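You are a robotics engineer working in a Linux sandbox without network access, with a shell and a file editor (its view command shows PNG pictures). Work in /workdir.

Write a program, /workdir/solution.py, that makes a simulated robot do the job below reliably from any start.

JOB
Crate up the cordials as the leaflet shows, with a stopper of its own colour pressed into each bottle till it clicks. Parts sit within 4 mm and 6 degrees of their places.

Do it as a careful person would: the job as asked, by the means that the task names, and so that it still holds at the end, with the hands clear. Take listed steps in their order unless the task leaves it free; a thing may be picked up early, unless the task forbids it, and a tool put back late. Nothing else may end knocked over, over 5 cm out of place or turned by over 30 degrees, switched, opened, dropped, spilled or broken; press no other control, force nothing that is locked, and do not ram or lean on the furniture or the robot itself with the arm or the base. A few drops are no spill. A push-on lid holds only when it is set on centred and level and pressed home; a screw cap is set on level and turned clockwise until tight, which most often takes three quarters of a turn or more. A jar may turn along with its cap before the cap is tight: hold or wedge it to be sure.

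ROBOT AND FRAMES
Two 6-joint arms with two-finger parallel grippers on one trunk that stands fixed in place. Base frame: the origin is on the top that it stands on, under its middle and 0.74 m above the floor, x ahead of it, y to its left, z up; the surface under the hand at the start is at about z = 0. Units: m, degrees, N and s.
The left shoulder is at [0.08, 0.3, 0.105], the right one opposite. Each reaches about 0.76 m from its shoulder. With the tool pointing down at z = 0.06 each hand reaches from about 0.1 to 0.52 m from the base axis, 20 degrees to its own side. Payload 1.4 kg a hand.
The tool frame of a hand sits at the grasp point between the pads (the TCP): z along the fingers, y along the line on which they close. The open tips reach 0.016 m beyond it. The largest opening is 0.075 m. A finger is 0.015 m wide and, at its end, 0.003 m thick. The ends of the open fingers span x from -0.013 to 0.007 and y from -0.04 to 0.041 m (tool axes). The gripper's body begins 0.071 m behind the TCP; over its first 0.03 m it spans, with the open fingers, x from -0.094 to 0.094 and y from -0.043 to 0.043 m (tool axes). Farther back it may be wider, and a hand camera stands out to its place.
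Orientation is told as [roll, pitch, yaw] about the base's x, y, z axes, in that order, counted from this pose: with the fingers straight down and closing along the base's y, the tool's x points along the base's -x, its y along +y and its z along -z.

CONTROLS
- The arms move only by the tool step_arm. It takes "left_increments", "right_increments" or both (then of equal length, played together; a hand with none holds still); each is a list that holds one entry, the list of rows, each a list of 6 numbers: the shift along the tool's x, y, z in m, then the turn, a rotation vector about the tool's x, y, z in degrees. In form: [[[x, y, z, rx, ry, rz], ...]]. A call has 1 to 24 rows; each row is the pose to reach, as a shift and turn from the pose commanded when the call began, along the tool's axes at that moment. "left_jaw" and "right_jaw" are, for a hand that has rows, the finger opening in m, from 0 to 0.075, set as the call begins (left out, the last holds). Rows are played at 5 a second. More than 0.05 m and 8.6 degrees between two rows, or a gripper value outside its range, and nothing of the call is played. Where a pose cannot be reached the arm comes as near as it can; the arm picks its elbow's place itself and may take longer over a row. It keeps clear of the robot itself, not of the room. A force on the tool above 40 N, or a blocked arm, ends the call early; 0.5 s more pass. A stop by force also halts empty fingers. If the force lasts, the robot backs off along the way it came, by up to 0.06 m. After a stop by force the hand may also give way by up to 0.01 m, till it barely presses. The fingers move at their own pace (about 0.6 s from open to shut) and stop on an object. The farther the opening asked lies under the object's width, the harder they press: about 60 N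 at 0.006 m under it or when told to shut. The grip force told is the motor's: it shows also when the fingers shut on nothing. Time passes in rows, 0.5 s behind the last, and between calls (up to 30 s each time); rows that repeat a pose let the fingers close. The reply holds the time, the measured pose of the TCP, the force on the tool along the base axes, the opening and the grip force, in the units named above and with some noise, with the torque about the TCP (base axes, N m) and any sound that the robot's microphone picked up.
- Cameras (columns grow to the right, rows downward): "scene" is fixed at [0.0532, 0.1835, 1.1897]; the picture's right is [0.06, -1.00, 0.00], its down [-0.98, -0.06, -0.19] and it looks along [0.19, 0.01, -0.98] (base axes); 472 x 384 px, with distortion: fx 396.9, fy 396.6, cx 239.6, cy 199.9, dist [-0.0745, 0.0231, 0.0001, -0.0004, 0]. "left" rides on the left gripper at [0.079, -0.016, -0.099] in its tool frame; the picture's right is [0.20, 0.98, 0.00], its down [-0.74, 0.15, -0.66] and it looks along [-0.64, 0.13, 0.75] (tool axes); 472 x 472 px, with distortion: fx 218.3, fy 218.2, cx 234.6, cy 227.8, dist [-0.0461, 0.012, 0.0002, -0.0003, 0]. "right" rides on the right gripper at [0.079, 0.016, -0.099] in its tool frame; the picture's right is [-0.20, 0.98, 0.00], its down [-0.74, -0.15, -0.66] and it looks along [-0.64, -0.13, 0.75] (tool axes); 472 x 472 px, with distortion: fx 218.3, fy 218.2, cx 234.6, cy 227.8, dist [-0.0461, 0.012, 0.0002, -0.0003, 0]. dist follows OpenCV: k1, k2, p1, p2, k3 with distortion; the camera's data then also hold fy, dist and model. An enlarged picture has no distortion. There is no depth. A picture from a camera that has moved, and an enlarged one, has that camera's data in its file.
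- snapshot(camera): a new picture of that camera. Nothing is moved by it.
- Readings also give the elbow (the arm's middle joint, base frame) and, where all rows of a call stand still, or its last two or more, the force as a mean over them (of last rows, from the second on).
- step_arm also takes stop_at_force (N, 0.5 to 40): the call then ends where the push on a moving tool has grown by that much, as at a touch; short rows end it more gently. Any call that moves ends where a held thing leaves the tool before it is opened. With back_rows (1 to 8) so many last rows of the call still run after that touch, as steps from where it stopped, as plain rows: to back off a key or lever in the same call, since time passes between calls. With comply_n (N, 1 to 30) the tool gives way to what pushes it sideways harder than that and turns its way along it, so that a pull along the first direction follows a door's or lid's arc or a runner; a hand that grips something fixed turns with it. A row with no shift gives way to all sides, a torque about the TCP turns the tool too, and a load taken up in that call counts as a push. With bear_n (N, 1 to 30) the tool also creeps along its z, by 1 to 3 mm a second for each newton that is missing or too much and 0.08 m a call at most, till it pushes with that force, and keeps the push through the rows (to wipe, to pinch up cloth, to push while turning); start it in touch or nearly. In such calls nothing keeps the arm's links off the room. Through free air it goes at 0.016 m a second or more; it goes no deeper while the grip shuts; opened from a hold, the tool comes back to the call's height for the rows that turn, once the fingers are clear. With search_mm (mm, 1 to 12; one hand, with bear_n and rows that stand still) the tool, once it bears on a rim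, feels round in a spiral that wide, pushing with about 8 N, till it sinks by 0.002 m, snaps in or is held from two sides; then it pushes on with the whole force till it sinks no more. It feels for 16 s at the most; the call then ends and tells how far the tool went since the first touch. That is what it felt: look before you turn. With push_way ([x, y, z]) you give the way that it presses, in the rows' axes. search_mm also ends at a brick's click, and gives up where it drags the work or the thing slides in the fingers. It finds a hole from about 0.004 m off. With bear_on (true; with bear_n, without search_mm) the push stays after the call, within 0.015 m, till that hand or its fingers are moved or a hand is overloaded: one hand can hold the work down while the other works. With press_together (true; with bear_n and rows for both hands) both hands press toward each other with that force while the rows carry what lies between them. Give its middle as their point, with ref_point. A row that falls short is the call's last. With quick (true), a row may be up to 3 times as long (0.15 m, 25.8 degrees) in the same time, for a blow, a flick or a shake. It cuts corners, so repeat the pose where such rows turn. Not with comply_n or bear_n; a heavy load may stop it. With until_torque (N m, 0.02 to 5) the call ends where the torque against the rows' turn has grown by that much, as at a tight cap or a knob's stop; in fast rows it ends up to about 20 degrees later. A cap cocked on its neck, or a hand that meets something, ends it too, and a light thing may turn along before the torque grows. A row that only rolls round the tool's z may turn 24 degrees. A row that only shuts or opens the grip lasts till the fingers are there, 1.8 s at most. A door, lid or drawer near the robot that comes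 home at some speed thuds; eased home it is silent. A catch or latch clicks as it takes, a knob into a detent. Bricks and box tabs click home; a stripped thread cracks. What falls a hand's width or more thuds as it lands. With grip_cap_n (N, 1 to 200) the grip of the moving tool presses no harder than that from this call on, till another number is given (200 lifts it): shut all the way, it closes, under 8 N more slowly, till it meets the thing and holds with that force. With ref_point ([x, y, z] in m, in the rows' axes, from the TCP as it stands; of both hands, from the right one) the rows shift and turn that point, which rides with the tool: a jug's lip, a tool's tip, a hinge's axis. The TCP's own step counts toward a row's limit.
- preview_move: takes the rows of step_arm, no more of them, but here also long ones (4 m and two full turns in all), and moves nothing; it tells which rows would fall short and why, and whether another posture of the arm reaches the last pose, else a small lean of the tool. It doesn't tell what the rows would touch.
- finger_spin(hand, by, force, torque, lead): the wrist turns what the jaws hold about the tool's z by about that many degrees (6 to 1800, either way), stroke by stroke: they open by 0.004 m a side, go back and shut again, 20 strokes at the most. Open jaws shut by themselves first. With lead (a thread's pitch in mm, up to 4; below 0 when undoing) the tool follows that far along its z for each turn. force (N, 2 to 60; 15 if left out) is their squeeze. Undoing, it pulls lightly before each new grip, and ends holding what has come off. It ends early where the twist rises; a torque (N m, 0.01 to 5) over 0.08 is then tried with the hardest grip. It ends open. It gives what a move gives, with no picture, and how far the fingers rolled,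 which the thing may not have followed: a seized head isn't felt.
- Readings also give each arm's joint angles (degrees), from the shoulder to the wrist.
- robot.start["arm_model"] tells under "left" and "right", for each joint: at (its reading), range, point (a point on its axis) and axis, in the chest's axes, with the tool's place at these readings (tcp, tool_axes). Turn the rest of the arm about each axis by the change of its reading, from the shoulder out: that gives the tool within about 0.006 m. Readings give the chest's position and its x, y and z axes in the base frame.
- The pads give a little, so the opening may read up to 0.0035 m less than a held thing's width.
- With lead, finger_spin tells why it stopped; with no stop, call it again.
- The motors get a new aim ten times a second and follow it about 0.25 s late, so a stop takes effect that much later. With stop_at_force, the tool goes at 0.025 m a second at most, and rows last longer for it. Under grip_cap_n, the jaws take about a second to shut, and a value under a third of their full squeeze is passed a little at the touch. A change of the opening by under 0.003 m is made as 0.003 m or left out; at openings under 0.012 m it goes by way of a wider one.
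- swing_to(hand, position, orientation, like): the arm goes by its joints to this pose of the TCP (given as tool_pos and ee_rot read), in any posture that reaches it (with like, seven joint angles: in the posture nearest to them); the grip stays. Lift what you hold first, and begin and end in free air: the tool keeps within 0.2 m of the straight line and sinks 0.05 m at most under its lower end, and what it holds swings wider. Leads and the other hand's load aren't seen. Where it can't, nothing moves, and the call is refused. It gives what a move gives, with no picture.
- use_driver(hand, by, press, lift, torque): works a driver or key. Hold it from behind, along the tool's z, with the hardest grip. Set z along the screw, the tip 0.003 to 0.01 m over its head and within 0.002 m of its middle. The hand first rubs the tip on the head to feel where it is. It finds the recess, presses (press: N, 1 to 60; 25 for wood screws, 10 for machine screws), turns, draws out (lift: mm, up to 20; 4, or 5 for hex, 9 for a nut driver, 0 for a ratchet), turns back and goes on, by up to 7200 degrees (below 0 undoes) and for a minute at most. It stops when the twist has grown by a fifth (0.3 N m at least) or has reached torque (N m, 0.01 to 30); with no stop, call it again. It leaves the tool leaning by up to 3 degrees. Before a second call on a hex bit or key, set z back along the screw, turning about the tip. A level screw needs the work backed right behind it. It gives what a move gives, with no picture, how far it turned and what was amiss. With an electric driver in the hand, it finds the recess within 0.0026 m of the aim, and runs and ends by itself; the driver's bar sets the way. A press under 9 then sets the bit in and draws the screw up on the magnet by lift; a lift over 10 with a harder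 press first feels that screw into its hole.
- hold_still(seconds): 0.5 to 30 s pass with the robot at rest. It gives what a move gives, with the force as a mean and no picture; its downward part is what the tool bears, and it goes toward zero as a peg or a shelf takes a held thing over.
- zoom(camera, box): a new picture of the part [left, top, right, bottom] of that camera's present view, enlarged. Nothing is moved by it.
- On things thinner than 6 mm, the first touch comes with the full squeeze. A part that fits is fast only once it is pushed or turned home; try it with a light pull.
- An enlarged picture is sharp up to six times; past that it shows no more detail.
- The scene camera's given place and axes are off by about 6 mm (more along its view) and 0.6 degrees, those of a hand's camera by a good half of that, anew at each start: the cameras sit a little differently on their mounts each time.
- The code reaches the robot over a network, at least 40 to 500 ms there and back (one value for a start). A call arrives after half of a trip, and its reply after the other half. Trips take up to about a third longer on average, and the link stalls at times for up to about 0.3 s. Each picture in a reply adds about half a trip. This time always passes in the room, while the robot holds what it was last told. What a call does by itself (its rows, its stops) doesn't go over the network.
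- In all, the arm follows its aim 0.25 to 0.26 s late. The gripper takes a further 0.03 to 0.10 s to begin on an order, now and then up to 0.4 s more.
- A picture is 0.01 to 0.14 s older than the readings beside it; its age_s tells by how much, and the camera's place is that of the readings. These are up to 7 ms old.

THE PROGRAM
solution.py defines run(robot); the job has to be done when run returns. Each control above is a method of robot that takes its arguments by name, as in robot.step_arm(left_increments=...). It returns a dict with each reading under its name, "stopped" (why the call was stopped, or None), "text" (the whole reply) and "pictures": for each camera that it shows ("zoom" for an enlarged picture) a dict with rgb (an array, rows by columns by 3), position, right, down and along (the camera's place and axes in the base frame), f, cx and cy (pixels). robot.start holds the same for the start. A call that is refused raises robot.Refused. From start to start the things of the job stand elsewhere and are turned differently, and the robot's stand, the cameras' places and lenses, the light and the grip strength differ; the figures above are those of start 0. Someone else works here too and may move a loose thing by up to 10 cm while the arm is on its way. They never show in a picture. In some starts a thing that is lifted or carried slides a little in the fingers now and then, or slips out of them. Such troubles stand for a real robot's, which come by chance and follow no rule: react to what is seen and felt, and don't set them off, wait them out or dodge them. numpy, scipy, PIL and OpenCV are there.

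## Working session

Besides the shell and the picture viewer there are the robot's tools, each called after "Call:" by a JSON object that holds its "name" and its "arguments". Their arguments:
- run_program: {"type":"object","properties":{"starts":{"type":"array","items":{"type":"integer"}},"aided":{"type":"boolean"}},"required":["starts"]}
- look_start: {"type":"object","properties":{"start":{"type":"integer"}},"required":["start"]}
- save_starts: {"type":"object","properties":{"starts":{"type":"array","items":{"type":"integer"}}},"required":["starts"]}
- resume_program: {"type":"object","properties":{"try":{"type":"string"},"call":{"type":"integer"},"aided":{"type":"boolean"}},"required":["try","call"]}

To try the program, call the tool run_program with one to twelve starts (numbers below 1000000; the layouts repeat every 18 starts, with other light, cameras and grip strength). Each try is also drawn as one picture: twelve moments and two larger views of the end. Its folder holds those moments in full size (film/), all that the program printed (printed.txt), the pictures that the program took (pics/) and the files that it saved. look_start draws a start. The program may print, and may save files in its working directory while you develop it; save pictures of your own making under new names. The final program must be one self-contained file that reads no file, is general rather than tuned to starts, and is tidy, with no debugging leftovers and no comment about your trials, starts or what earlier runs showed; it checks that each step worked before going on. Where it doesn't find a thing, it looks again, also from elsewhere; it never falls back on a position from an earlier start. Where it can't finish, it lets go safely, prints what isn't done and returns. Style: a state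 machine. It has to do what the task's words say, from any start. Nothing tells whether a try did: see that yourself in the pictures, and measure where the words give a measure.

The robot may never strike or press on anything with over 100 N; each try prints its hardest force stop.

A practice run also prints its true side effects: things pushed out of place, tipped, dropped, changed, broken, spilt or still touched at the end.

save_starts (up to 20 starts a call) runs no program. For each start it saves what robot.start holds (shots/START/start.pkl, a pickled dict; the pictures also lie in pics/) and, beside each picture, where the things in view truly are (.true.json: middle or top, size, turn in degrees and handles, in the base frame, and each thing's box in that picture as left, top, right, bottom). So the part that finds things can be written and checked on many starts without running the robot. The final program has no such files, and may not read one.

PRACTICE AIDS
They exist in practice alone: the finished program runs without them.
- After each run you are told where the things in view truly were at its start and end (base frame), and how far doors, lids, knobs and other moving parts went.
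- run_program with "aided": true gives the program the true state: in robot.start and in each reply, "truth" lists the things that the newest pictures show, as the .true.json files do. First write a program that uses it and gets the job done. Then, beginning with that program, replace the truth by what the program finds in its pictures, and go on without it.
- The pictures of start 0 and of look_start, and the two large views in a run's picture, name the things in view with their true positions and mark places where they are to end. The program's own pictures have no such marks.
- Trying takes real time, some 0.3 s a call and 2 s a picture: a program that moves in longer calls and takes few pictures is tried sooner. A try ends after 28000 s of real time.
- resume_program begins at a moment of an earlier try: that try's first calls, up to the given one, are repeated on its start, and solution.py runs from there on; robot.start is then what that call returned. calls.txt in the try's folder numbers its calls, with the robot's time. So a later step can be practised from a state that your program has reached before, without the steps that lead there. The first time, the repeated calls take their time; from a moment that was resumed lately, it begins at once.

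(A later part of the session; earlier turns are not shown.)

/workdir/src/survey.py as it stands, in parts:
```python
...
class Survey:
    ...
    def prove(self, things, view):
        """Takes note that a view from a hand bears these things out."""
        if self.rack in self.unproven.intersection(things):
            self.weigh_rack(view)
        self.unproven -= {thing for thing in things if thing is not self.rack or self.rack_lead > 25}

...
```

```bash
cd /workdir; sed -i 's/self.rack_lead > 25/self.rack_lead > 40/' src/survey.py; n=$(grep -m1 -n "LOWER" runs/029_start100/log.txt | cut -d: -f1); sed -n "$((n-4)),$((n+48))p" runs/029_start100/log.txt | grep -v "fit scene 0" | sed -e 's/  */ /g' | cut -c1-150
```

```text
 89 191s fit scene long divider n56 s0.83 err[ 0.4 11.5 0.7] tilt 0.4/0 | crate n185 s0.81 err[ 0.8 11.1 -0.2] tilt 0.2/0 miss [-1.1 -0.6 71.9]
 90 195s glide l miss [-1.8 -0.5 -0.2] h 71.8 push 0.0 F [-2. 2. -2.] jaw 2.9 tilt 0.4
 91 196s glide l miss [ 0.9 -1.7 1.5] h 73.5 push 0.0 F [-3. 2. -2.] jaw 2.9 tilt 0.5
 92 198s glide l miss [-0.4 -0. -0. ] h 72.0 push 0.0 F [ 4. -4. 3.] jaw 2.9 tilt 0.1
 92 198s LOWER
 93 200s glide l miss [-1.4 1.4 0.1] h 67.1 push 0.0 F [ 3. -2. 2.] jaw 2.9 tilt 0.1
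 94 202s glide l miss [-1.6 1.1 4.4] h 66.4 push 0.0 F [ 0. -0. 4.] jaw 2.9 tilt 0.1
 95 206s glide l miss [ 2.7 -3. 22.4] h 60.4 push 0.0 F [ 0. -2. 12.] jaw 2.9 tilt 2.7
 96 208s glide l miss [-0.5 0.4 0.6] h 66.0 push 0.0 F [-3. 4. -3.] jaw 2.9 tilt 0.5
 97 210s glide l miss [ 0.8 -0.7 -0.7] h 64.7 push 0.0 F [ 1. -1. 2.] jaw 2.9 tilt 0.2
 98 211s glide l miss [-0.5 0.7 -0.7] h 64.7 push 0.0 F [ 2. -1. 0.] jaw 2.9 tilt 0.2
 99 213s glide l miss [-0.6 0.9 -0.5] h 59.2 push 0.0 F [ 2. -1. 0.] jaw 2.9 tilt 0.2
 100 217s glide l miss [ 1.4 -1.5 21.8] h 57.4 push 0.0 F [ 1. -2. 9.] jaw 2.9 tilt 2.4
 101 219s glide l miss [-0.1 -2.4 6. ] h 56.4 push 2.5 F [-3. 1. 3.] jaw 2.9 tilt 0.8
 102 221s glide l miss [-0.6 0.8 0.6] h 62.0 push 0.0 F [-3. 2. -2.] jaw 2.9 tilt 0.3
 103 223s glide l miss [0.1 1. 1.2] h 62.6 push 0.0 F [ 2. -1. 1.] jaw 2.9 tilt 0.2
 104 224s glide l miss [-0.5 0.7 0.6] h 62.1 push 0.0 F [ 4. -2. 2.] jaw 2.9 tilt 0.2
 105 226s glide l miss [-0.1 0.5 -1.2] h 55.9 push 0.0 F [ 4. -3. 2.] jaw 2.9 tilt 0.1
 106 230s glide l miss [ 3.8 -4.8 14.3] h 47.3 push 0.0 F [-1. -0. 8.] jaw 2.9 tilt 2.3
 107 232s glide l miss [-1. -1.5 -0.4] h 51.9 push 0.0 F [-4. 2. -3.] jaw 2.9 tilt 0.3
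 108 234s glide l miss [ 0.9 -0.2 -0.6] h 51.8 push 0.0 F [-2. 1. -2.] jaw 2.9 tilt 0.3
 109 235s glide l miss [ 0.2 0. -0.2] h 52.1 push 0.0 F [-3. 1. -2.] jaw 2.9 tilt 0.2
 110 238s glide l miss [ 2.1 -0.6 19.7] h 47.8 push 0.0 F [ 2. -0. 9.] jaw 2.9 tilt 2.0
 111 241s glide l miss [ 1.5 -0.9 7. ] h 47.8 push 2.5 F [-2. 1. 2.] jaw 2.9 tilt 1.0
 112 243s glide l miss [0.7 0.6 0.5] h 53.3 push 0.0 F [-4. 3. -3.] jaw 2.9 tilt 0.1
 113 247s glide l miss [ 1.8 -0.4 16.7] h 46.0 push 0.0 F [ 3. -2. 9.] jaw 2.9 tilt 1.5
 114 249s glide l miss [ 1.8 -1.1 7.2] h 46.2 push 4.0 F [-3. 1. 4.] jaw 2.9 tilt 1.0
 115 251s glide l miss [-0.4 -1.4 -0.4] h 50.8 push 0.0 F [-0. -0. 0.] jaw 2.9 tilt 0.5
 116 253s glide l miss [ 0.2 0.3 -1.5] h 49.7 push 0.0 F [ 5. -4. 3.] jaw 2.9 tilt 0.2
 117 256s glide l miss [ 1.8 0.4 20.8] h 46.6 push 0.0 F [ 2. -2. 10.] jaw 2.9 tilt 2.1
 118 259s glide l miss [ 1.7 -0.8 7.3] h 46.9 push 5.5 F [-2. 1. 7.] jaw 2.9 tilt 1.0
 119 261s glide l miss [-0.9 1.7 -2. ] h 49.9 push 0.0 F [-1. 1. -2.] jaw 2.9 tilt 0.3
 120 262s glide l miss [-0.2 1.1 -0.1] h 51.8 push 0.0 F [-3. 2. -4.] jaw 2.9 tilt 0.2
 121 264s glide l miss [ 1. 0.7 -0.4] h 51.5 push 0.0 F [ 4. -3. 3.] jaw 2.9 tilt 0.2
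 122 265s glide l miss [-0.3 1.1 -0.6] h 51.3 push 0.0 F [ 0. 1. -2.] jaw 2.9 tilt 0.2
 123 269s glide l miss [ 0.8 -0.1 18.3] h 45.6 push 0.0 F [ 3. -1. 9.] jaw 2.9 tilt 1.7
 124 271s glide l miss [ 1.7 -1.2 7.2] h 45.9 push 7.0 F [-2. 1. 7.] jaw 2.9 tilt 1.1
 125 273s glide l miss [-2.2 -0.5 0.1] h 50.9 push 0.0 F [-1. 0. -1.] jaw 2.9 tilt 0.6
 126 275s glide l miss [ 0.9 -0.7 1.6] h 52.4 push 0.0 F [-4. 2. -3.] jaw 2.9 tilt 0.3
 127 276s glide l miss [ 0.8 -0.7 -0.4] h 50.5 push 0.0 F [ 0. -1. 2.] jaw 2.9 tilt 0.2
 128 278s glide l miss [-0. 1.1 -0.7] h 50.1 push 0.0 F [-2. 2. -2.] jaw 2.9 tilt 0.3
 129 281s glide l miss [ 0.2 -0.3 18.1] h 44.3 push 0.0 F [ 2. -1. 9.] jaw 2.9 tilt 1.7
 130 284s glide l miss [ 2.1 -1.8 5. ] h 42.3 push 8.5 F [-3. -1. 8.] jaw 2.9 tilt 1.0
 131 286s glide l miss [-2.5 -1.4 0.4] h 47.6 push 0.0 F [-1. -0. -3.] jaw 2.9 tilt 0.5
 132 287s glide l miss [-0.1 -1.7 1.5] h 48.8 push 0.0 F [-4. 2. -2.] jaw 2.9 tilt 0.4
 133 288s glide l miss [-0.8 0.9 -2.4] h 44.9 push 0.0 F [ 1. -1. 2.] jaw 2.9 tilt 0.2
 134 290s glide l miss [-0.4 1.2 -1.2] h 46.1 push 0.0 F [-2. 2. -3.] jaw 2.9 tilt 0.2
 135 291s glide l miss [0.4 0.4 1.8] h 49.1 push 0.0 F [-3. 3. -3.] jaw 2.9 tilt 0.3
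 136 295s glide l miss [ 1.1 -0.7 16.6] h 41.7 push 0.0 F [ 3. -3. 9.] jaw 2.9 tilt 1.4
 137 297s glide l miss [ 1. -1.3 7.3] h 42.0 push 2.5 F [-2. 2. 3.] jaw 2.9 tilt 0.8
 138 299s glide l miss [-0. 0.9 -1.1] h 46.0 push 0.0 F [-0. 0. -1.] jaw 2.9 tilt 0.3
 139 300s glide l miss [ 1.8 -1. 1.1] h 48.1 push 0.0 F [ 3. -1. -0.] jaw 2.9 tilt 0.4
 140 302s glide l miss [-1.5 1.3 0.6] h 47.7 push 0.0 F [2. 0. 1.] jaw 2.9 tilt 0.2
```

```bash
cd /workdir; ls; wc -l src/*.py; ls runs | tail -15
```

```text
build.py
dev.py
lg
log.txt
mont.py
pics
py
runs
shots
solution.py
src
src_019
src_021
src_022
src_025
src_027
src_029
start0
tmp
   224 src/belief.py
   140 src/geom.py
   470 src/job.py
   114 src/kin.py
    33 src/kin0.py
    17 src/lab.py
   357 src/look.py
   198 src/plan.py
   239 src/rig.py
   306 src/shapes.py
   143 src/space.py
   400 src/survey.py
   219 src/vision.py
  2860 total
026_start84
027_start84
028_start84
029_start100
029_start101
029_start102
029_start103
029_start104
029_start105
029_start106
029_start107
029_start96
029_start97
029_start98
029_start99
```

```bash
cd /workdir; cat src/job.py
```

```text
from plan import *

# ---------------------------------------------------------------- the job


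class Place(Spot):
    """Where a part belongs, and the part once it is there."""

    def __init__(self, kind, flavour, local, bearer, entries):
        super().__init__(local, bearer, entries)
        self.kind, self.flavour, self.thing, self.reseats = kind, flavour, None, 0
        self.name = f"{flavour} {kind}" if flavour else kind

    def seats(self, thing):
        """Whether a thing is seen to sit in this place."""
        T, leeway = inv(self.pose) @ thing.pose, 1 + 0.3 * self.reseats
        shift = apply(T, UP * thing.shape.height / 2) - UP * thing.shape.height / 2
        return norm(shift[:2]) < 0.004 * leeway and shift[2] < 0.003 * leeway and tilt_of(T) < 5 * DEG


class Job:
    """The state machine: each state does one step, checks it, and returns the next state.

    prepare > search > choose > approach > reach > grasp > lift > carry > align > lower > (press) > release > verify,
    and on with choose till inspect > report. The crate goes grasp > draw > release. A trouble leads to recover, and
    too many in a row lead to give_up.
    """
    MOST_TROUBLES, MOST_LEGS = 9, 80
    MOST_PUSH = {"long divider": 9, "short divider": 9, "bottle": 5, "stopper": 5}
    SNAP_PUSHES = (20, 28, 36, 44, 52)

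    def __init__(self, robot):
        self.rig = Rig(robot)
        self.survey, self.pilot = Survey(self.rig), Pilot(self.rig)
        self.lookout = Lookout(self.rig, self.pilot, self.survey)
        self.crate, self.crate_home = self.survey.crate, None
        self.stages, self.leg, self.legs, self.troubles = [], None, 0, 0

    def run(self):
        state = self.prepare
        while state:
            try:
                state = state()
            except (Trouble, ValueError, IndexError) as trouble:
                print(f"Trouble: {trouble}.")
                self.troubles += 1
                if self.troubles < self.MOST_TROUBLES:
                    state = self.recover
                else:
                    state = self.give_up if self.troubles < self.MOST_TROUBLES + 3 else self.report

    # -- getting to know the table

    def prepare(self):
        for arm in self.rig.arms.values():
            self.pilot.rise(arm)
        return self.search

    def search(self):
        """Looks for all that is missing. A missing stopper does not hold up the steps before its own."""
        self.lookout.hunt()
        if self.crate.found and not self.stages:
            self.stages = self.lay_out()
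        missing = [thing.name for thing in self.survey.missing() if thing.kind != "stopper"]
        if missing:
            raise Trouble("not found: " + ", ".join(missing))
        if self.leg and self.leg.arm.load:
            self.aim_leg()
            self.post_other_arm(self.leg.arm.joints)
            return self.carry
        return self.choose

    def lay_out(self):
        """The places in the leaflet's order. The row that is farther from the nearer arm is the back row."""
        crate = self.crate
        foot = min((arm.foot.value[:3, 3] for arm in self.rig.arms.values()), key=lambda p: norm(p - crate.middle))
        far_x, far_y = np.where(apply(inv(crate.pose), foot)[:2] > 0, -1, 1)
        wall, slot = Crate.height - Crate.floor, Divider.height - Divider.slot_end
        stages = [[Place("long divider", None, pose(UP * Crate.floor), crate, (wall,))],
                  [Place("short divider", None, flat_pose(side * Crate.row, 0, np.pi / 2, Crate.floor), crate,
                         (Divider.height, wall, slot)) for side in (far_x, -far_x)]]
        for row in (far_y, -far_y):
            stages.append([Place("bottle", ("apple", "rhubarb", "plum")[k * row],
                                 pose((k * Crate.pitch, row * Crate.row, Crate.floor)), crate, (Divider.height, wall))
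                           for k in (far_x, 0, -far_x)])
        return stages + [[Place("stopper", cell.flavour, pose(UP * 0.1505), None, (Stopper.plug,))
                          for cell in stages[2] + stages[3]]]

    def places(self):
        return [place for stage in self.stages for place in stage]

    # -- choosing the next move

    def candidates(self, place):
        """The parts that may go into a place: one that is there already, else all of its kind that are left."""
        used = [other.thing for other in self.places()]
        things = [thing for thing in self.rig.known() if thing.name == place.name and thing not in used]
        return [thing for thing in things if norm((thing.pose - place.pose)[:3, 3]) < 0.025] or things

    def best_legs(self, place):
        """Legs for this place and for the next one of its kind, with the parts shared out in the cheapest way."""
        alike = [other for other in self.places() if other.name == place.name and not other.thing]
        places = sorted(alike, key=lambda other: other is not place)
        planners = [Planner(self.rig, thing) for thing in self.candidates(place)]
        legs = [[planner.first_leg(goal) for goal in places[:len(planners)]] for planner in planners]
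        choices = [[row[0]] + other[1:] for row, other in zip(legs, legs[::-1])]
        return min(choices, key=lambda choice: (choice[0] is None, sum(map(price_of, choice))), default=[None])

    def packed_bottles(self):
        """Stand-ins for the bottles as they will be in the crate."""
        return [(Bottle(cell.flavour), cell.pose) for cell in self.stages[2] + self.stages[3]]

    def hemmed_stoppers(self):
        """The stoppers beside the crate, with the price of taking each now and once the bottles are in."""
        for stopper in self.survey.stoppers:
            if stopper.known and stopper.bearer is None and norm(stopper.middle - self.crate.middle) < 0.2:
                planners = Planner(self.rig, stopper), Planner(self.rig, stopper, self.packed_bottles())
                yield stopper, *(min(planner.table(spot_of(stopper)).min(), NO_WAY) for planner in planners)

    def rescue_leg(self):
        """A leg that takes a stopper out into the open, before the bottles would bar the way to it."""
        for stopper, now, later in self.hemmed_stoppers():
            if later > now + 4:
                planner, packed = Planner(self.rig, stopper), Planner(self.rig, stopper, self.packed_bottles())
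                spots = planner.free_spots(12, stopper.shape.halts(1))
                spots.sort(key=lambda spot: spot.price + packed.table(spot).min() + planner.table(spot).min())
                return next(filter(None, map(planner.first_leg, spots[:3])), None)
        return None

    def crate_leg(self):
        """A short pull on the crate that brings the dividers' places and the stoppers within easy reach."""
        crate, now = self.crate, self.crate.pose
        home = now if self.crate_home is None else self.crate_home
        places = {place.name: place for place in self.stages[0] + self.stages[1] if not place.thing}.values()

        def price(T):
            crate.place.value = T
            prices = [price_of(leg) for place in places for leg in self.best_legs(place)]
            prices += [min(early + 4, later) for _, early, later in self.hemmed_stoppers()]
            crate.place.value = now
            return sum(max(price - 3, 0) for price in prices)

        least, best, planner = price(now) - 2.5, None, Planner(self.rig, crate)
        shifts = np.r_[np.zeros((1, 3)), circle(0.037, 0, np.radians([180, 135, -135, 90, -90, 0])),
                       circle(0.024, 0, np.radians([0, 90, 180, 270]))]
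        turns = turn(2, np.radians([0, 12, -12, 23, -23]))
        for T in [pose(shift) @ home @ turned for turned in turns for shift in shifts]:
            way = [now @ twist(untwist(inv(now) @ T) * share) for share in (0.35, 0.7, 1)]
            if least > 0 and min(map(planner.room, way)) > min(0.012, planner.room(now) - 0.002):
                cost = price(T)
                leg = planner.first_leg(Spot(T)) if cost < least else None
                if leg and cost + max(leg.price - 4, 0) < least:
                    least, best = cost + max(leg.price - 4, 0) - 0.3, leg
        return best

    def choose(self):
        """Plans the next leg of the first stage that is not complete."""
        for cell, mouth in zip(self.stages[2] + self.stages[3], self.stages[4]):
            mouth.bearer = cell.thing
        wanting = next(filter(None, ([place for place in stage if not place.thing] for stage in self.stages)), None)
        if self.leg and self.leg.failures:
            self.leg.thing.failed_ways.append((self.leg.arm, self.leg.hold))
        self.leg, self.legs = None, self.legs + 1
        if not wanting:
            return self.inspect
        if self.legs > self.MOST_LEGS:
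            return self.give_up
        if "divider" in wanting[0].kind:
            self.leg = self.crate_leg()
        if wanting[0].kind != "stopper":
            self.leg = self.leg or self.rescue_leg()
        for place in sorted(wanting, key=lambda place: place.reseats * place.in_neck):
            self.leg = self.leg or self.best_legs(place)[0]
        if not self.leg:
            for thing in self.candidates(wanting[0]):
                if thing.bearer is None:
                    self.survey.lose(thing)
            raise Trouble(f"no way is found to bring the {wanting[0].name} to its place")
        return self.approach

    # -- taking a thing

    def taking_pose(self, height=0.0):
        """The tool's pose with the fingers round the thing, or so high above that."""
        return lifted(self.leg.thing.pose @ self.leg.taking @ self.leg.hold.tool, height)

    def setting_pose(self, height=0.0):
        """The tool's pose with the thing at its target, or so high above that."""
        leg = self.leg
        tool = inv(leg.thing.place.value) if leg.arm.load else leg.hold.tool
        return lifted(leg.target.pose @ leg.setting @ leg.slant @ tool, height)

    def target_points(self):
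        """The corners of a box about the place where the held thing enters its target."""
        target, span = self.leg.target, np.array([-1, 1]) * (0.02 if self.leg.thing.kind == "stopper" else 0.04)
        return apply(target.pose, corners(span, span, target.rise + span / 2))

    def post_other_arm(self, *postures):
        """Has the other arm watch the target, clear of these postures and of the way on from the last of them."""
        leg, arm = self.leg, self.leg.arm
        goal = arm.posture_for(self.setting_pose(leg.target.rise))
        busy = np.r_[postures, np.linspace(postures[-1], goal, 5)]
        self.lookout.stand_by(self.rig.other(arm), busy, self.target_points(), sample_points(leg.thing))

    def approach(self):
        """Brings the hand over the thing, and looks on the way whether anything has been moved."""
        leg, arm = self.leg, self.leg.arm
        hover = arm.posture_for(self.taking_pose(HOVER))
        over = self.pilot.overhead(arm, hover)
        self.post_other_arm(arm.joints, over, hover)
        self.pilot.fly(arm, over, leg.hold.opening)
        if not self.lookout.all_in_place(("scene", arm.hand)):
            return self.search
        if self.has_moved():
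            return self.choose
        self.pilot.go(arm, hover)
        return self.reach

    def has_moved(self):
        """Whether the thing is no longer as the leg was planned for."""
        change = untwist(inv(self.leg.planned) @ self.leg.thing.pose)
        return norm(change[:3]) > 0.012 or norm(change[3:]) > 12 * DEG

    def reach(self):
        """From just above the thing, makes sure of it and puts the fingers round it."""
        arm, thing = self.leg.arm, self.leg.thing
        if sum(self.lookout.look([thing], (arm.hand, "scene"), thorough=True)[thing]) <= 0:
            self.survey.lose(thing.root)
            raise Trouble(f"the {thing.name} is not where it was")
        if self.has_moved():
            return self.choose
        arm.settle(self.taking_pose(HOVER), tolerance=0.002)
        arm.glide(self.taking_pose(), 0.008)
        verdicts = self.lookout.look([thing], (arm.hand,), strict=not self.leg.source.in_neck)[thing]
        if sum(verdicts) < 0 or arm.distance_to(self.taking_pose()) > 0.015:
            raise Trouble(f"the {thing.name} is not between the fingers")
        arm.settle(self.taking_pose(), tolerance=0.001)
        if arm.distance_to(self.taking_pose()) > 0.006:
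            raise Trouble(f"the fingers do not get round the {thing.name}")
        return self.grasp

    def grasp(self):
        """Shuts the fingers, and checks the grip by their opening."""
        leg, arm, thing, hold = self.leg, self.leg.arm, self.leg.thing, self.leg.hold
        pads = pose(apply(inv(hold.tool), hold.point))
        off = untwist(inv(arm.pose @ pads) @ self.taking_pose() @ pads) * [1, 0, 1, 0, 1, 0]
        arm.grip(0.0)
        if abs(arm.jaw - hold.width + 0.001) > min(0.005, 0.45 * hold.width):
            raise Trouble(f"the fingers did not close on the {thing.name}")
        thing.put(arm.pose @ pads @ twist(off) @ inv(pads) @ inv(hold.tool),
                  spread([0.0015, 0.0003, 0.0015], np.radians([0.7, 2, 0.7])), arm, arm.pose @ pads)
        arm.load, arm.held_width, self.rig.heard = thing, arm.jaw, ""
        set_in = leg.source.in_neck and leg.source.bearer is leg.target.bearer and leg.target.reseats < 2
        if set_in and tilt_of(thing.pose) < 10 * DEG:
            leg.setting = turn(2, yaw_of(inv(leg.target.pose) @ thing.pose))
            return self.lower
        return self.draw if thing is self.crate else self.lift

    def draw(self):
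        """Draws the crate over the table."""
        arm, rim = self.leg.arm, apply(self.crate.place.value, corners((-0.09, 0.09), (0,), (Crate.height,)))
        if self.crate_home is None:
            self.crate_home = self.leg.source.pose
        for _ in range(3):
            arm.glide(self.setting_pose(), 0.006)
            self.lookout.look([self.crate], (arm.hand, "scene"))
            if norm(arm.miss(self.setting_pose(), rim)).max() < 0.004:
                break
        self.leg.target = Spot(flat_pose(*self.crate.pose[:2, 3], yaw_of(self.crate.pose)))
        return self.release

    def lift(self):
        """Lifts the held thing clear of the spot that it is at, and checks how it is held."""
        leg, arm, thing = self.leg, self.leg.arm, self.leg.thing
        spot = min((leg.source, leg.target), key=lambda spot: norm((spot.pose - thing.pose)[:2, 3]))
        lack = (spot.pose - thing.pose)[2, 3] + spot.rise + 0.006
        arm.glide(lifted(arm.pose, np.clip(lack, 0.002, 0.1)), 0.008, push=0, learn=0)
        verdicts = self.lookout.look([thing], CAMERAS if leg.failures else (arm.hand, "scene"), strict=True)[thing]
        if sum(verdicts) < 0 and not leg.retreats:
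            raise Trouble(f"the {thing.name} is not seen in the fingers")
        if thing.kind == "bottle" and spot is leg.source and leg.slide > 0.008:
            print(f"The {thing.name} has slid in the fingers and is taken anew.")
            leg.target, leg.setting, leg.slant = leg.source, leg.taking, np.eye(4)
            return self.lower
        return self.carry if self.lookout.all_in_place(("scene",)) and self.crate.found else self.search

    # -- setting a thing down

    def aim_leg(self):
        """Aims the held thing at its target or, where that has proved too hard, at any spot that takes it."""
        leg, planner = self.leg, Planner(self.rig, self.leg.thing)
        if leg.retreats or not planner.redirect(leg, [leg.target]):
            leg.failures = max(leg.failures, leg.MOST_FAILURES)
            spots = [leg.source] * (not leg.source.in_neck) + planner.free_spots(24, leg.thing.shape.halts())
            if not planner.redirect(leg, spots):
                raise Trouble(f"the {leg.thing.name} can't be set down as it is held")

    def carry(self):
        """Brings the held thing over its target. After a failure the other arm first makes room anew."""
        leg, arm = self.leg, self.leg.arm
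        self.aim_leg()
        if leg.failures:
            self.post_other_arm(arm.joints)
        postures = self.pilot.space(arm).solve(self.setting_pose(leg.target.rise + np.array([0.012, 0.006, 0])))
        self.pilot.go(arm, postures[np.isnan(postures[:, 0]).argmin()])
        return self.align

    def key_points(self):
        """The points of the held thing that have to be in line, in the tool's frame."""
        half = getattr(self.leg.thing.shape, "half", 0.0)
        return apply(self.leg.thing.place.value, [(-half, 0, 0), (half, 0, 0)])

    def height(self):
        """How far the held thing is above its target."""
        return self.leg.arm.miss(self.setting_pose(), self.key_points())[:, 2].mean()

    def align(self):
        """Measures the held thing against its target, and corrects till it is right above it."""
        leg, arm, bearer = self.leg, self.leg.arm, self.leg.target.bearer
        if not self.lookout.all_in_place(("scene",) if bearer else ("scene", arm.hand)):
            return self.search
        for _ in range(4):
            things, X = [leg.thing] + [bearer] * bool(bearer), np.r_[sample_points(leg.thing), self.target_points()]
            verdicts = self.lookout.look(things, (arm.hand, OTHER[arm.hand], "scene"), X, strict=True)
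            if sum(verdicts[leg.thing]) < 0:
                if leg.retreats:
                    break
                raise Trouble(f"the {leg.thing.name} is not seen in the fingers")
            if bearer and sum(verdicts[bearer]) + sum(verdicts[bearer.root]) < 0:
                self.survey.lose(bearer.root)
                return self.search
            miss = arm.miss(self.setting_pose(leg.target.rise), self.key_points())
            if norm(miss[:, :2]).max() > 0.025:
                raise Trouble(f"the {leg.thing.name} is far off its target")
            arm.settle(self.setting_pose(leg.target.rise), self.key_points())
            if norm(miss).max() < 0.003:
                break
        return self.lower

    def lower(self):
        """Lowers the held thing step by step. Where it is held up, it is by turns pushed a little and aimed anew."""
        leg, arm, points = self.leg, self.leg.arm, self.key_points()
        wanted = lowest = self.height()
        tries, aside = 0, np.eye(4)
        for _ in range(45):
            height, off = self.height(), norm(arm.miss(aside @ self.setting_pose(), points)[:, :2].mean(0))
            lowest, tries = (height, 0) if height < lowest - 0.005 else (lowest, tries)
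            if tries > 6 or height < -0.008:
                break
            if height - wanted < 0.005:  # it follows: go on, in short steps past each entry
                wanted = min(wanted, height + 0.002)
                entry = max(entry for entry in (*leg.target.entries, 0.0, -1.0) if entry - 0.004 < wanted)
                wanted = max(wanted - 0.024, min(entry + 0.003, wanted - 0.005)) if entry >= 0 else wanted - 0.005
                in_the_open = wanted > leg.target.entries[0]
                arm.glide(aside @ self.setting_pose(wanted), 0.006, learn=0.5 * in_the_open, push=0)
            elif height < (0.03 if leg.retreats and not leg.target.bearer else 0.007):  # it has landed
                arm.glide(self.setting_pose(height - 0.002), learn=0, push=5)
                return self.press if leg.target.in_neck and leg.finishes else self.release
            elif arm.push == 0 and off < 0.0025:  # it is held up though in line
                wanted, push = height - 0.007, min(1 + 1.5 * tries, self.MOST_PUSH[leg.thing.kind])
                arm.glide(aside @ self.setting_pose(wanted), 0.006, learn=0, push=push)
            else:
                wanted, tries = height + 0.005, tries + 1
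                aside = pose(circle(0.002 * (tries > 1), 0, np.array([2.4 * tries]))[0])
                arm.glide(aside @ self.setting_pose(wanted), learn=0, push=0)
                arm.settle(aside @ self.setting_pose(wanted), points, 0.001)
                wanted = self.height()
        raise Trouble(f"the {leg.thing.name} does not go into its place")

    def press(self):
        """Presses a stopper harder and harder till it snaps in."""
        arm = self.leg.arm
        try:
            for push in self.SNAP_PUSHES:
                if not self.rig.heard:
                    arm.pulse(self.setting_pose(self.height()), push)
        except Trouble:
            if arm.lost_load:
                raise
        return self.release

    def release(self):
        leg, arm, thing = self.leg, self.leg.arm, self.leg.thing
        arm.let_go(leg.hold.opening)
        thing.bearer = leg.target.bearer
        self.survey.suppose(thing, leg.target.pose @ leg.setting, 0.6)
        arm.glide(lifted(arm.pose, HOVER), 0.01, learn=0)
        return self.verify

    def verify(self):
        """Checks that the thing sits in its place; for a stopper, that it has clicked."""
        arm, thing, target = self.leg.arm, self.leg.thing, self.leg.target
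        if sum(self.lookout.look([thing], (arm.hand, OTHER[arm.hand], "scene"), thorough=True)[thing]) < 0:
            self.survey.lose(thing)
            raise Trouble(f"the {thing.name} is not seen where it was set down")
        if isinstance(target, Place) and self.leg.finishes:
            if not (self.rig.heard if target.in_neck else target.seats(thing)):
                target.reseats += 1
                raise Trouble(f"the {thing.name} " + ("did not click" if target.in_neck else "does not sit right"))
            thing.seat(target.local[2, 3])
            target.thing, self.troubles = thing, 0
        return self.choose

    # -- when a step has failed

    def recover(self):
        """Goes on with what is still held, else frees the hand."""
        leg = self.leg
        if leg is None:
            return self.search
        arm, leg.failures = leg.arm, leg.failures + 1
        if arm.load and not arm.lost_load and arm.load is not self.crate:
            return self.lift
        dropped = arm.load
        if dropped:
            self.survey.lose(dropped)
        arm.let_go(max(leg.hold.opening, arm.jaw))
        self.pilot.climb(arm)
        if dropped:
            return self.trace
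        return self.search if self.survey.missing() else self.choose

    def trace(self):
        """Looks whether what has slipped out came down on the leg's target or source."""
        leg, thing = self.leg, self.leg.thing
        for spot, turned in ((leg.target, leg.setting), (leg.source, leg.taking)):
            if spot.bearer:
                thing.bearer = spot.bearer
                self.survey.suppose(thing, spot.pose @ turned, 1)
                if sum(self.lookout.look([thing], CAMERAS)[thing]) > 0:
                    return self.choose
                thing.bearer, thing.found = None, False
        return self.search

    # -- the end

    def withdraw(self):
        for arm in self.rig.arms.values():
            self.pilot.fly(arm, self.pilot.parked(arm, 15 * DEG))

    def inspect(self):
        """Takes the hands away and looks the crate over."""
        self.withdraw()
        verdicts = self.lookout.look([place.thing for place in self.places()], CAMERAS)
        for place in self.places():
            if sum(verdicts[place.thing]) < 0:
                place.thing = None
        return self.report

    def give_up(self):
        """Sets down what is held right where it is, and takes the hands away."""
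        for arm in self.rig.arms.values():
            wanted = arm.pose
            while arm.load and not arm.lost_load and (arm.pose - wanted)[2, 3] < 0.007:
                wanted = lifted(wanted, -0.005)
                arm.glide(wanted, learn=0, push=0)
            if arm.load:
                self.survey.lose(arm.load)
                arm.let_go(self.leg.hold.opening)
                self.pilot.rise(arm)
        self.withdraw()
        return self.report

    def report(self):
        undone = [place.name for place in self.places() if not place.thing] if self.stages else ["everything"]
        print(f"Not done: {', '.join(undone)}." if undone else "The crate is packed and all bottles are stoppered.")


def run(robot):
    Job(robot).run()
```

```bash
cd /workdir; cat src/rig.py
```

```text
from space import *

# ---------------------------------------------------------------- driving the arms


class Trouble(Exception):
    """A step did not work as meant."""


class Drive(Arm):
    """Moves an arm. A joint trails its aim by its friction, so the aim runs that far ahead of where it should be."""
    FRICTION = np.radians([0.14, 0.18, 0.26, 0.15, 0.24, 0.22])
    FRICTION_PER_TORQUE = np.radians([0, 0.05, 0.05, 0.24, 0.24, 0.24])
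    STIFFNESS = np.array([80, 80, 80, 10, 10, 10.0])

    def __init__(self, rig, hand):
        super().__init__(rig.belief, hand, rig.robot.start)
        self.rig, self.aim, self.way, self.bias = rig, self.reading.copy(), np.zeros(6), np.zeros(6)
        self.held_width = 0.0

    def read(self, reply):
        T = pose(reply[self.hand + "_tool_pos"], from_rpy(reply[self.hand + "_ee_rot"]))
        q = inverse(self.nominal_foot, T)
        if np.isnan(q).any():
            q = np.radians((np.delete(reply[self.hand + "_joint angles"], 2) - READING_ZERO) * READING_SIGN[self.hand])
        self.take_reading(q)
        self.jaw = reply[self.hand + "_grip_width"]

    @property
    def lost_load(self):
        return self.load is not None and self.jaw < 0.45 * self.held_width

    def sag(self, q):
        """How far the aim must lie off a reading to bear the load and to push."""
        return -self.load_torques(link_frames(self.nominal_foot, q + self.zero.value)) / self.STIFFNESS

    def aim_for(self, q):
        friction = self.FRICTION + self.FRICTION_PER_TORQUE * np.abs(self.torques(q))
        return np.clip(q + self.sag(q) + self.bias + self.way * friction, LOWEST, HIGHEST)

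    def send(self, aims, jaw=None):
        """Plays one row for each aim."""
        while len(aims):
            poses = inv(forward(self.nominal_foot, self.aim)) @ forward(self.nominal_foot, np.array(aims[:24]))
            rows = [untwist(T) for T in poses]
            count = next((k for k, row in enumerate(rows) if norm(row[3:]) > 2.4), len(rows))
            rows = [[float(v) for v in np.r_[row[:3], row[3:] / DEG]] for row in rows[:count]]
            grip = {} if jaw is None else {self.hand + "_jaw": float(jaw)}
            for aim in aims[:count]:
                rest = aims[count - 1] - aim
                self.trail = np.where(np.abs(rest) > 1.5 * DEG, np.sign(rest), self.trail)
            reply = self.rig.call("step_arm", **{self.hand + "_increments": [rows]}, **grip)
            self.aim, aims, jaw = aims[count - 1], aims[count:], None
            if reply["stopped"] or "out of reach" in reply["text"]:
                for arm in self.rig.arms.values():
                    if arm is self or f"{arm.hand} hand" in str(reply["stopped"]):
                        arm.regain()
                raise Trouble(f"the {self.hand} arm was stopped")
            if self.lost_load:
                raise Trouble(f"the {self.load.name} has slipped out")

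    def regain(self):
        """Makes the aim known again after a stop, by sending the arm to where it is."""
        self.aim, self.way, self.bias, self.push = self.reading, np.zeros(6), np.zeros(6), 0.0
        aim = np.clip(self.reading + self.sag(self.reading) * (not self.lost_load), LOWEST, HIGHEST)
        T, like = forward(self.nominal_foot, aim), aim / DEG * READING_SIGN[self.hand] + READING_ZERO
        self.rig.call("swing_to", hand=self.hand, position=[float(v) for v in T[:3, 3]], orientation=to_rpy(T[:3, :3]),
                      like=[float(v) for v in np.insert(like, 2, 0)])
        self.aim = aim

    def follow(self, path, stride=0.035, jaw=None, learn=0.5, push=None):
        """Goes along a path of true postures, gently at both ends, while the downward push changes to a new value."""
        push = self.push if push is None else push
        lengths = np.r_[0, np.cumsum(np.maximum(travel(np.diff(path, axis=0)), 1e-9))]
        count = int(np.ceil(max(lengths[-1] / stride + 0.5, abs(push - self.push) / 3)))
        shares = np.convolve(np.ones(count), [0.25, 0.5, 0.25]) if count > 1 else np.array([0.7, 0.3])
        marks = np.unique(np.r_[np.cumsum(shares) / shares.sum() * lengths[-1], lengths[1:-1]])
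        postures = np.array([np.interp(marks, lengths, joint) for joint in np.transpose(path)]).T
        aims, last = [], self.reading
        for joints, self.push in zip(postures, np.interp(marks, lengths[[0, -1]], [self.push, push])):
            q = self.unbent(joints)
            moves = np.abs(q - last) > 0.04 * DEG
            self.way, last = np.where(moves, np.sign(q - last), self.way), np.where(moves, q, last)
            aims.append(self.aim_for(q))
        aims, self.push = self.within_row_limits(aims), push
        self.send(aims + aims[-1:], jaw)
        self.bias = self.bias + learn * np.clip(q - self.reading, -0.7 * DEG, 0.7 * DEG)

    def pulse(self, T, peak):
        """Pushes down ever harder at a pose and eases off again, all in one call."""
        joints, ramp, aims = self.posture_for(T), np.linspace(self.push, peak, 12), []
        if np.isnan(joints).any():
            joints = self.joints
        for self.push in np.r_[ramp[1:], peak, ramp[::-1]]:
            aims.append(self.aim_for(self.unbent(joints)))
        self.send(self.within_row_limits(aims))

    def within_row_limits(self, aims):
        rows, last = [], self.aim
        for aim in aims:
            step = untwist(inv(forward(self.nominal_foot, last)) @ forward(self.nominal_foot, aim))
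            rows += list(np.linspace(last, aim, int(max(norm(step[:3]) / 0.045, norm(step[3:]) / (7.5 * DEG))) + 2)[1:])
            last = aim
        return rows

    def posture_for(self, T):
        return inverse(self.foot.value, T @ inv(self.wobble.value))

    def glide(self, T, stride=0.012, **options):
        """Takes the tool along a straight line to a pose."""
        start = self.pose
        step = untwist(inv(start) @ T)
        shares = np.linspace(0, 1, int(norm(step[:3]) / 0.02) + 2)
        path = self.posture_for(start @ np.array([twist(step * share) for share in shares]))
        if np.isnan(path).any():
            raise Trouble(f"the {self.hand} arm is too short")
        self.follow(path, stride, **options)

    def miss(self, T, points):
        """How far points that ride on the tool are from where they would be with the tool at T."""
        return apply(self.pose, points) - apply(T, points)

    def distance_to(self, T):
        return norm((self.pose - T)[:3, 3])

    def settle(self, T, points=np.zeros((1, 3)), tolerance=0.0008):
        """Corrects the aim till these points on the tool are about where they should be. Height counts for less."""
        for leeway in (1, 1, 1, 1.3, 1.7, 2.2, 3):
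            if norm(self.miss(T, points) * [1, 1, 0.4]).max() < tolerance * leeway:
                break
            self.glide(T)

    def grip(self, jaw):
        self.send([self.aim] * 5, jaw)

    def let_go(self, jaw):
        """Opens the fingers, once what they hold bears its own weight."""
        if self.load and not self.lost_load:
            self.glide(self.pose, learn=0, push=9.81 * self.load.shape.mass)
        self.load, self.push = None, 0.0
        self.grip(jaw)

    def on_tool(self, jaw=0.0):
        """Balls of the hand, as open as it is or is to be, and of what it holds."""
        balls = hand_balls(self.hand, max(jaw, self.jaw))
        return np.r_[balls, moved_balls(self.load.place.value, self.load.shape.balls)] if self.load else balls


class Rig:
    """The robot: both arms, the cameras, and the things that they have found."""
    ROOM_BEHIND = {"leaflet": 0.135, "block": 0.5}  # the least distance from a thing's middle to the wall

    def __init__(self, robot):
        self.robot, self.belief, self.rng = robot, Belief(), np.random.default_rng(0)
        self.arms = {hand: Drive(self, hand) for hand in HANDS}
        self.lenses = {name: View(robot.start["pictures"][name], None) for name in CAMERAS}
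        self.scene = Estimate(self.belief, camera_pose(robot.start["pictures"]["scene"]),
                              np.array([0.006, 0.006, 0.01, 0.011, 0.011, 0.011]))
        for name, lens in self.lenses.items():
            lens.rgb, lens.camera = None, self.arms[name].camera if name in HANDS else self.scene.mounted
        self.things, self.heard, self.woods = [], "", {}

    def call(self, name, **arguments):
        """Calls a control of the robot, and takes in its readings and what it has heard."""
        try:
            reply = getattr(self.robot, name)(**arguments)
        except self.robot.Refused as refusal:
            raise Trouble(f"{name} was refused: {refusal}") from refusal
        if "left_tool_pos" in reply:
            for arm in self.arms.values():
                arm.read(reply)
        self.heard += str(reply.get("heard") or "")
        return reply

    def stand_balls(self):
        return np.concatenate([POLE_BALLS] + [moved_balls(arm.foot.value, FOOT_BALLS) for arm in self.arms.values()])

    def balls(self):
        """The whole robot as it may hide things, with room for the corners of the links."""
        arms = np.array([arm.balls() for arm in self.arms.values()])
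        arms[:, FIXED_COUNT + 1:LINK_COUNT, 3] += 0.015
        return np.r_[arms.reshape(-1, 4), self.stand_balls()]

    def fixed_balls(self, arm):
        """The parts of the robot that are in an arm's way wherever the other arm is."""
        return np.r_[self.stand_balls(), self.other(arm).balls()[:len(LINK_BALLS[0])]]

    def other(self, arm):
        return self.arms[OTHER[arm.hand]]

    def known(self):
        return [thing for thing in self.things if thing.known]

    def walls(self):
        """Upright planes (normal, distance) that fence off the wall behind the table, wherever that may be.

        The block lies along the table, and the leaflet stands about square to it.
        """
        things = [thing for thing in self.known() if thing.bearer is None]
        yaws = {thing.kind: yaw_of(thing.pose) for thing in things}
        if "block" in yaws:
            yaws = np.array([yaws["block"] % np.pi - np.pi / 2])
        else:
            yaws = yaws["leaflet"] + np.radians([-8, 8]) if "leaflet" in yaws else np.radians(range(-45, 46, 15))
        normals = circle(1, 0, yaws)
        distances = [normals @ thing.middle + self.ROOM_BEHIND.get(thing.kind, 0.1) for thing in things]
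        return np.c_[normals, np.max(distances + [np.full(len(yaws), 0.6)], 0)]

    def picture(self, name, middle=None, half=None):
        """A view from a camera: whole, or enlarged about a pixel."""
        lens = self.lenses[name]
        if middle is None:
            picture = self.call("snapshot", camera=name)["pictures"][name]
        else:
            half = np.clip(half, lens.size[0] / 12, lens.size[0] / 2) * lens.size / lens.size[0]
            middle = np.clip(middle, half, lens.size - half)
            frame = [int(round(v)) for v in np.r_[middle - half, middle + half]]
            picture = self.call("zoom", camera=name, box=frame)["pictures"]["zoom"]
        if name in HANDS:
            arm = self.arms[name]
            q = inverse(arm.nominal_foot, camera_pose(picture) @ inv(arm.nominal_mount))
            arm.take_reading(np.where(np.isnan(q), arm.reading, q))
        return View(picture, lens.camera)

    def picture_of(self, name, points):
        """A view from a camera, enlarged to just hold these points."""
        lens = self.lenses[name]
        uv = np.clip(lens.pixels(points), 0, lens.size)
        least = lens.size[0] / 2 * lens.focal[0] / norm(points.mean(0) - lens.camera()[0][:3, 3]) / 4000
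        half = max(((uv.max(0) - uv.min(0)) * lens.size[0] / lens.size).max() / 2 + 4, least)
        if half > lens.size[0] * 0.42:
            return self.picture(name)
        return self.picture(name, (uv.max(0) + uv.min(0)) / 2, half)

    def fit(self, view, wanted=None, search=True):
        """Fits the belief to a view. Returns the outline of each thing that it shows."""
        wanted = wanted or [thing for thing in self.known() if thing.kind not in ("leaflet", "rack")]
        outlines = fit_view(self.belief, view, wanted, self.known(), self.balls, self.rng, search)
        return {outline.thing: outline for outline in outlines}
```

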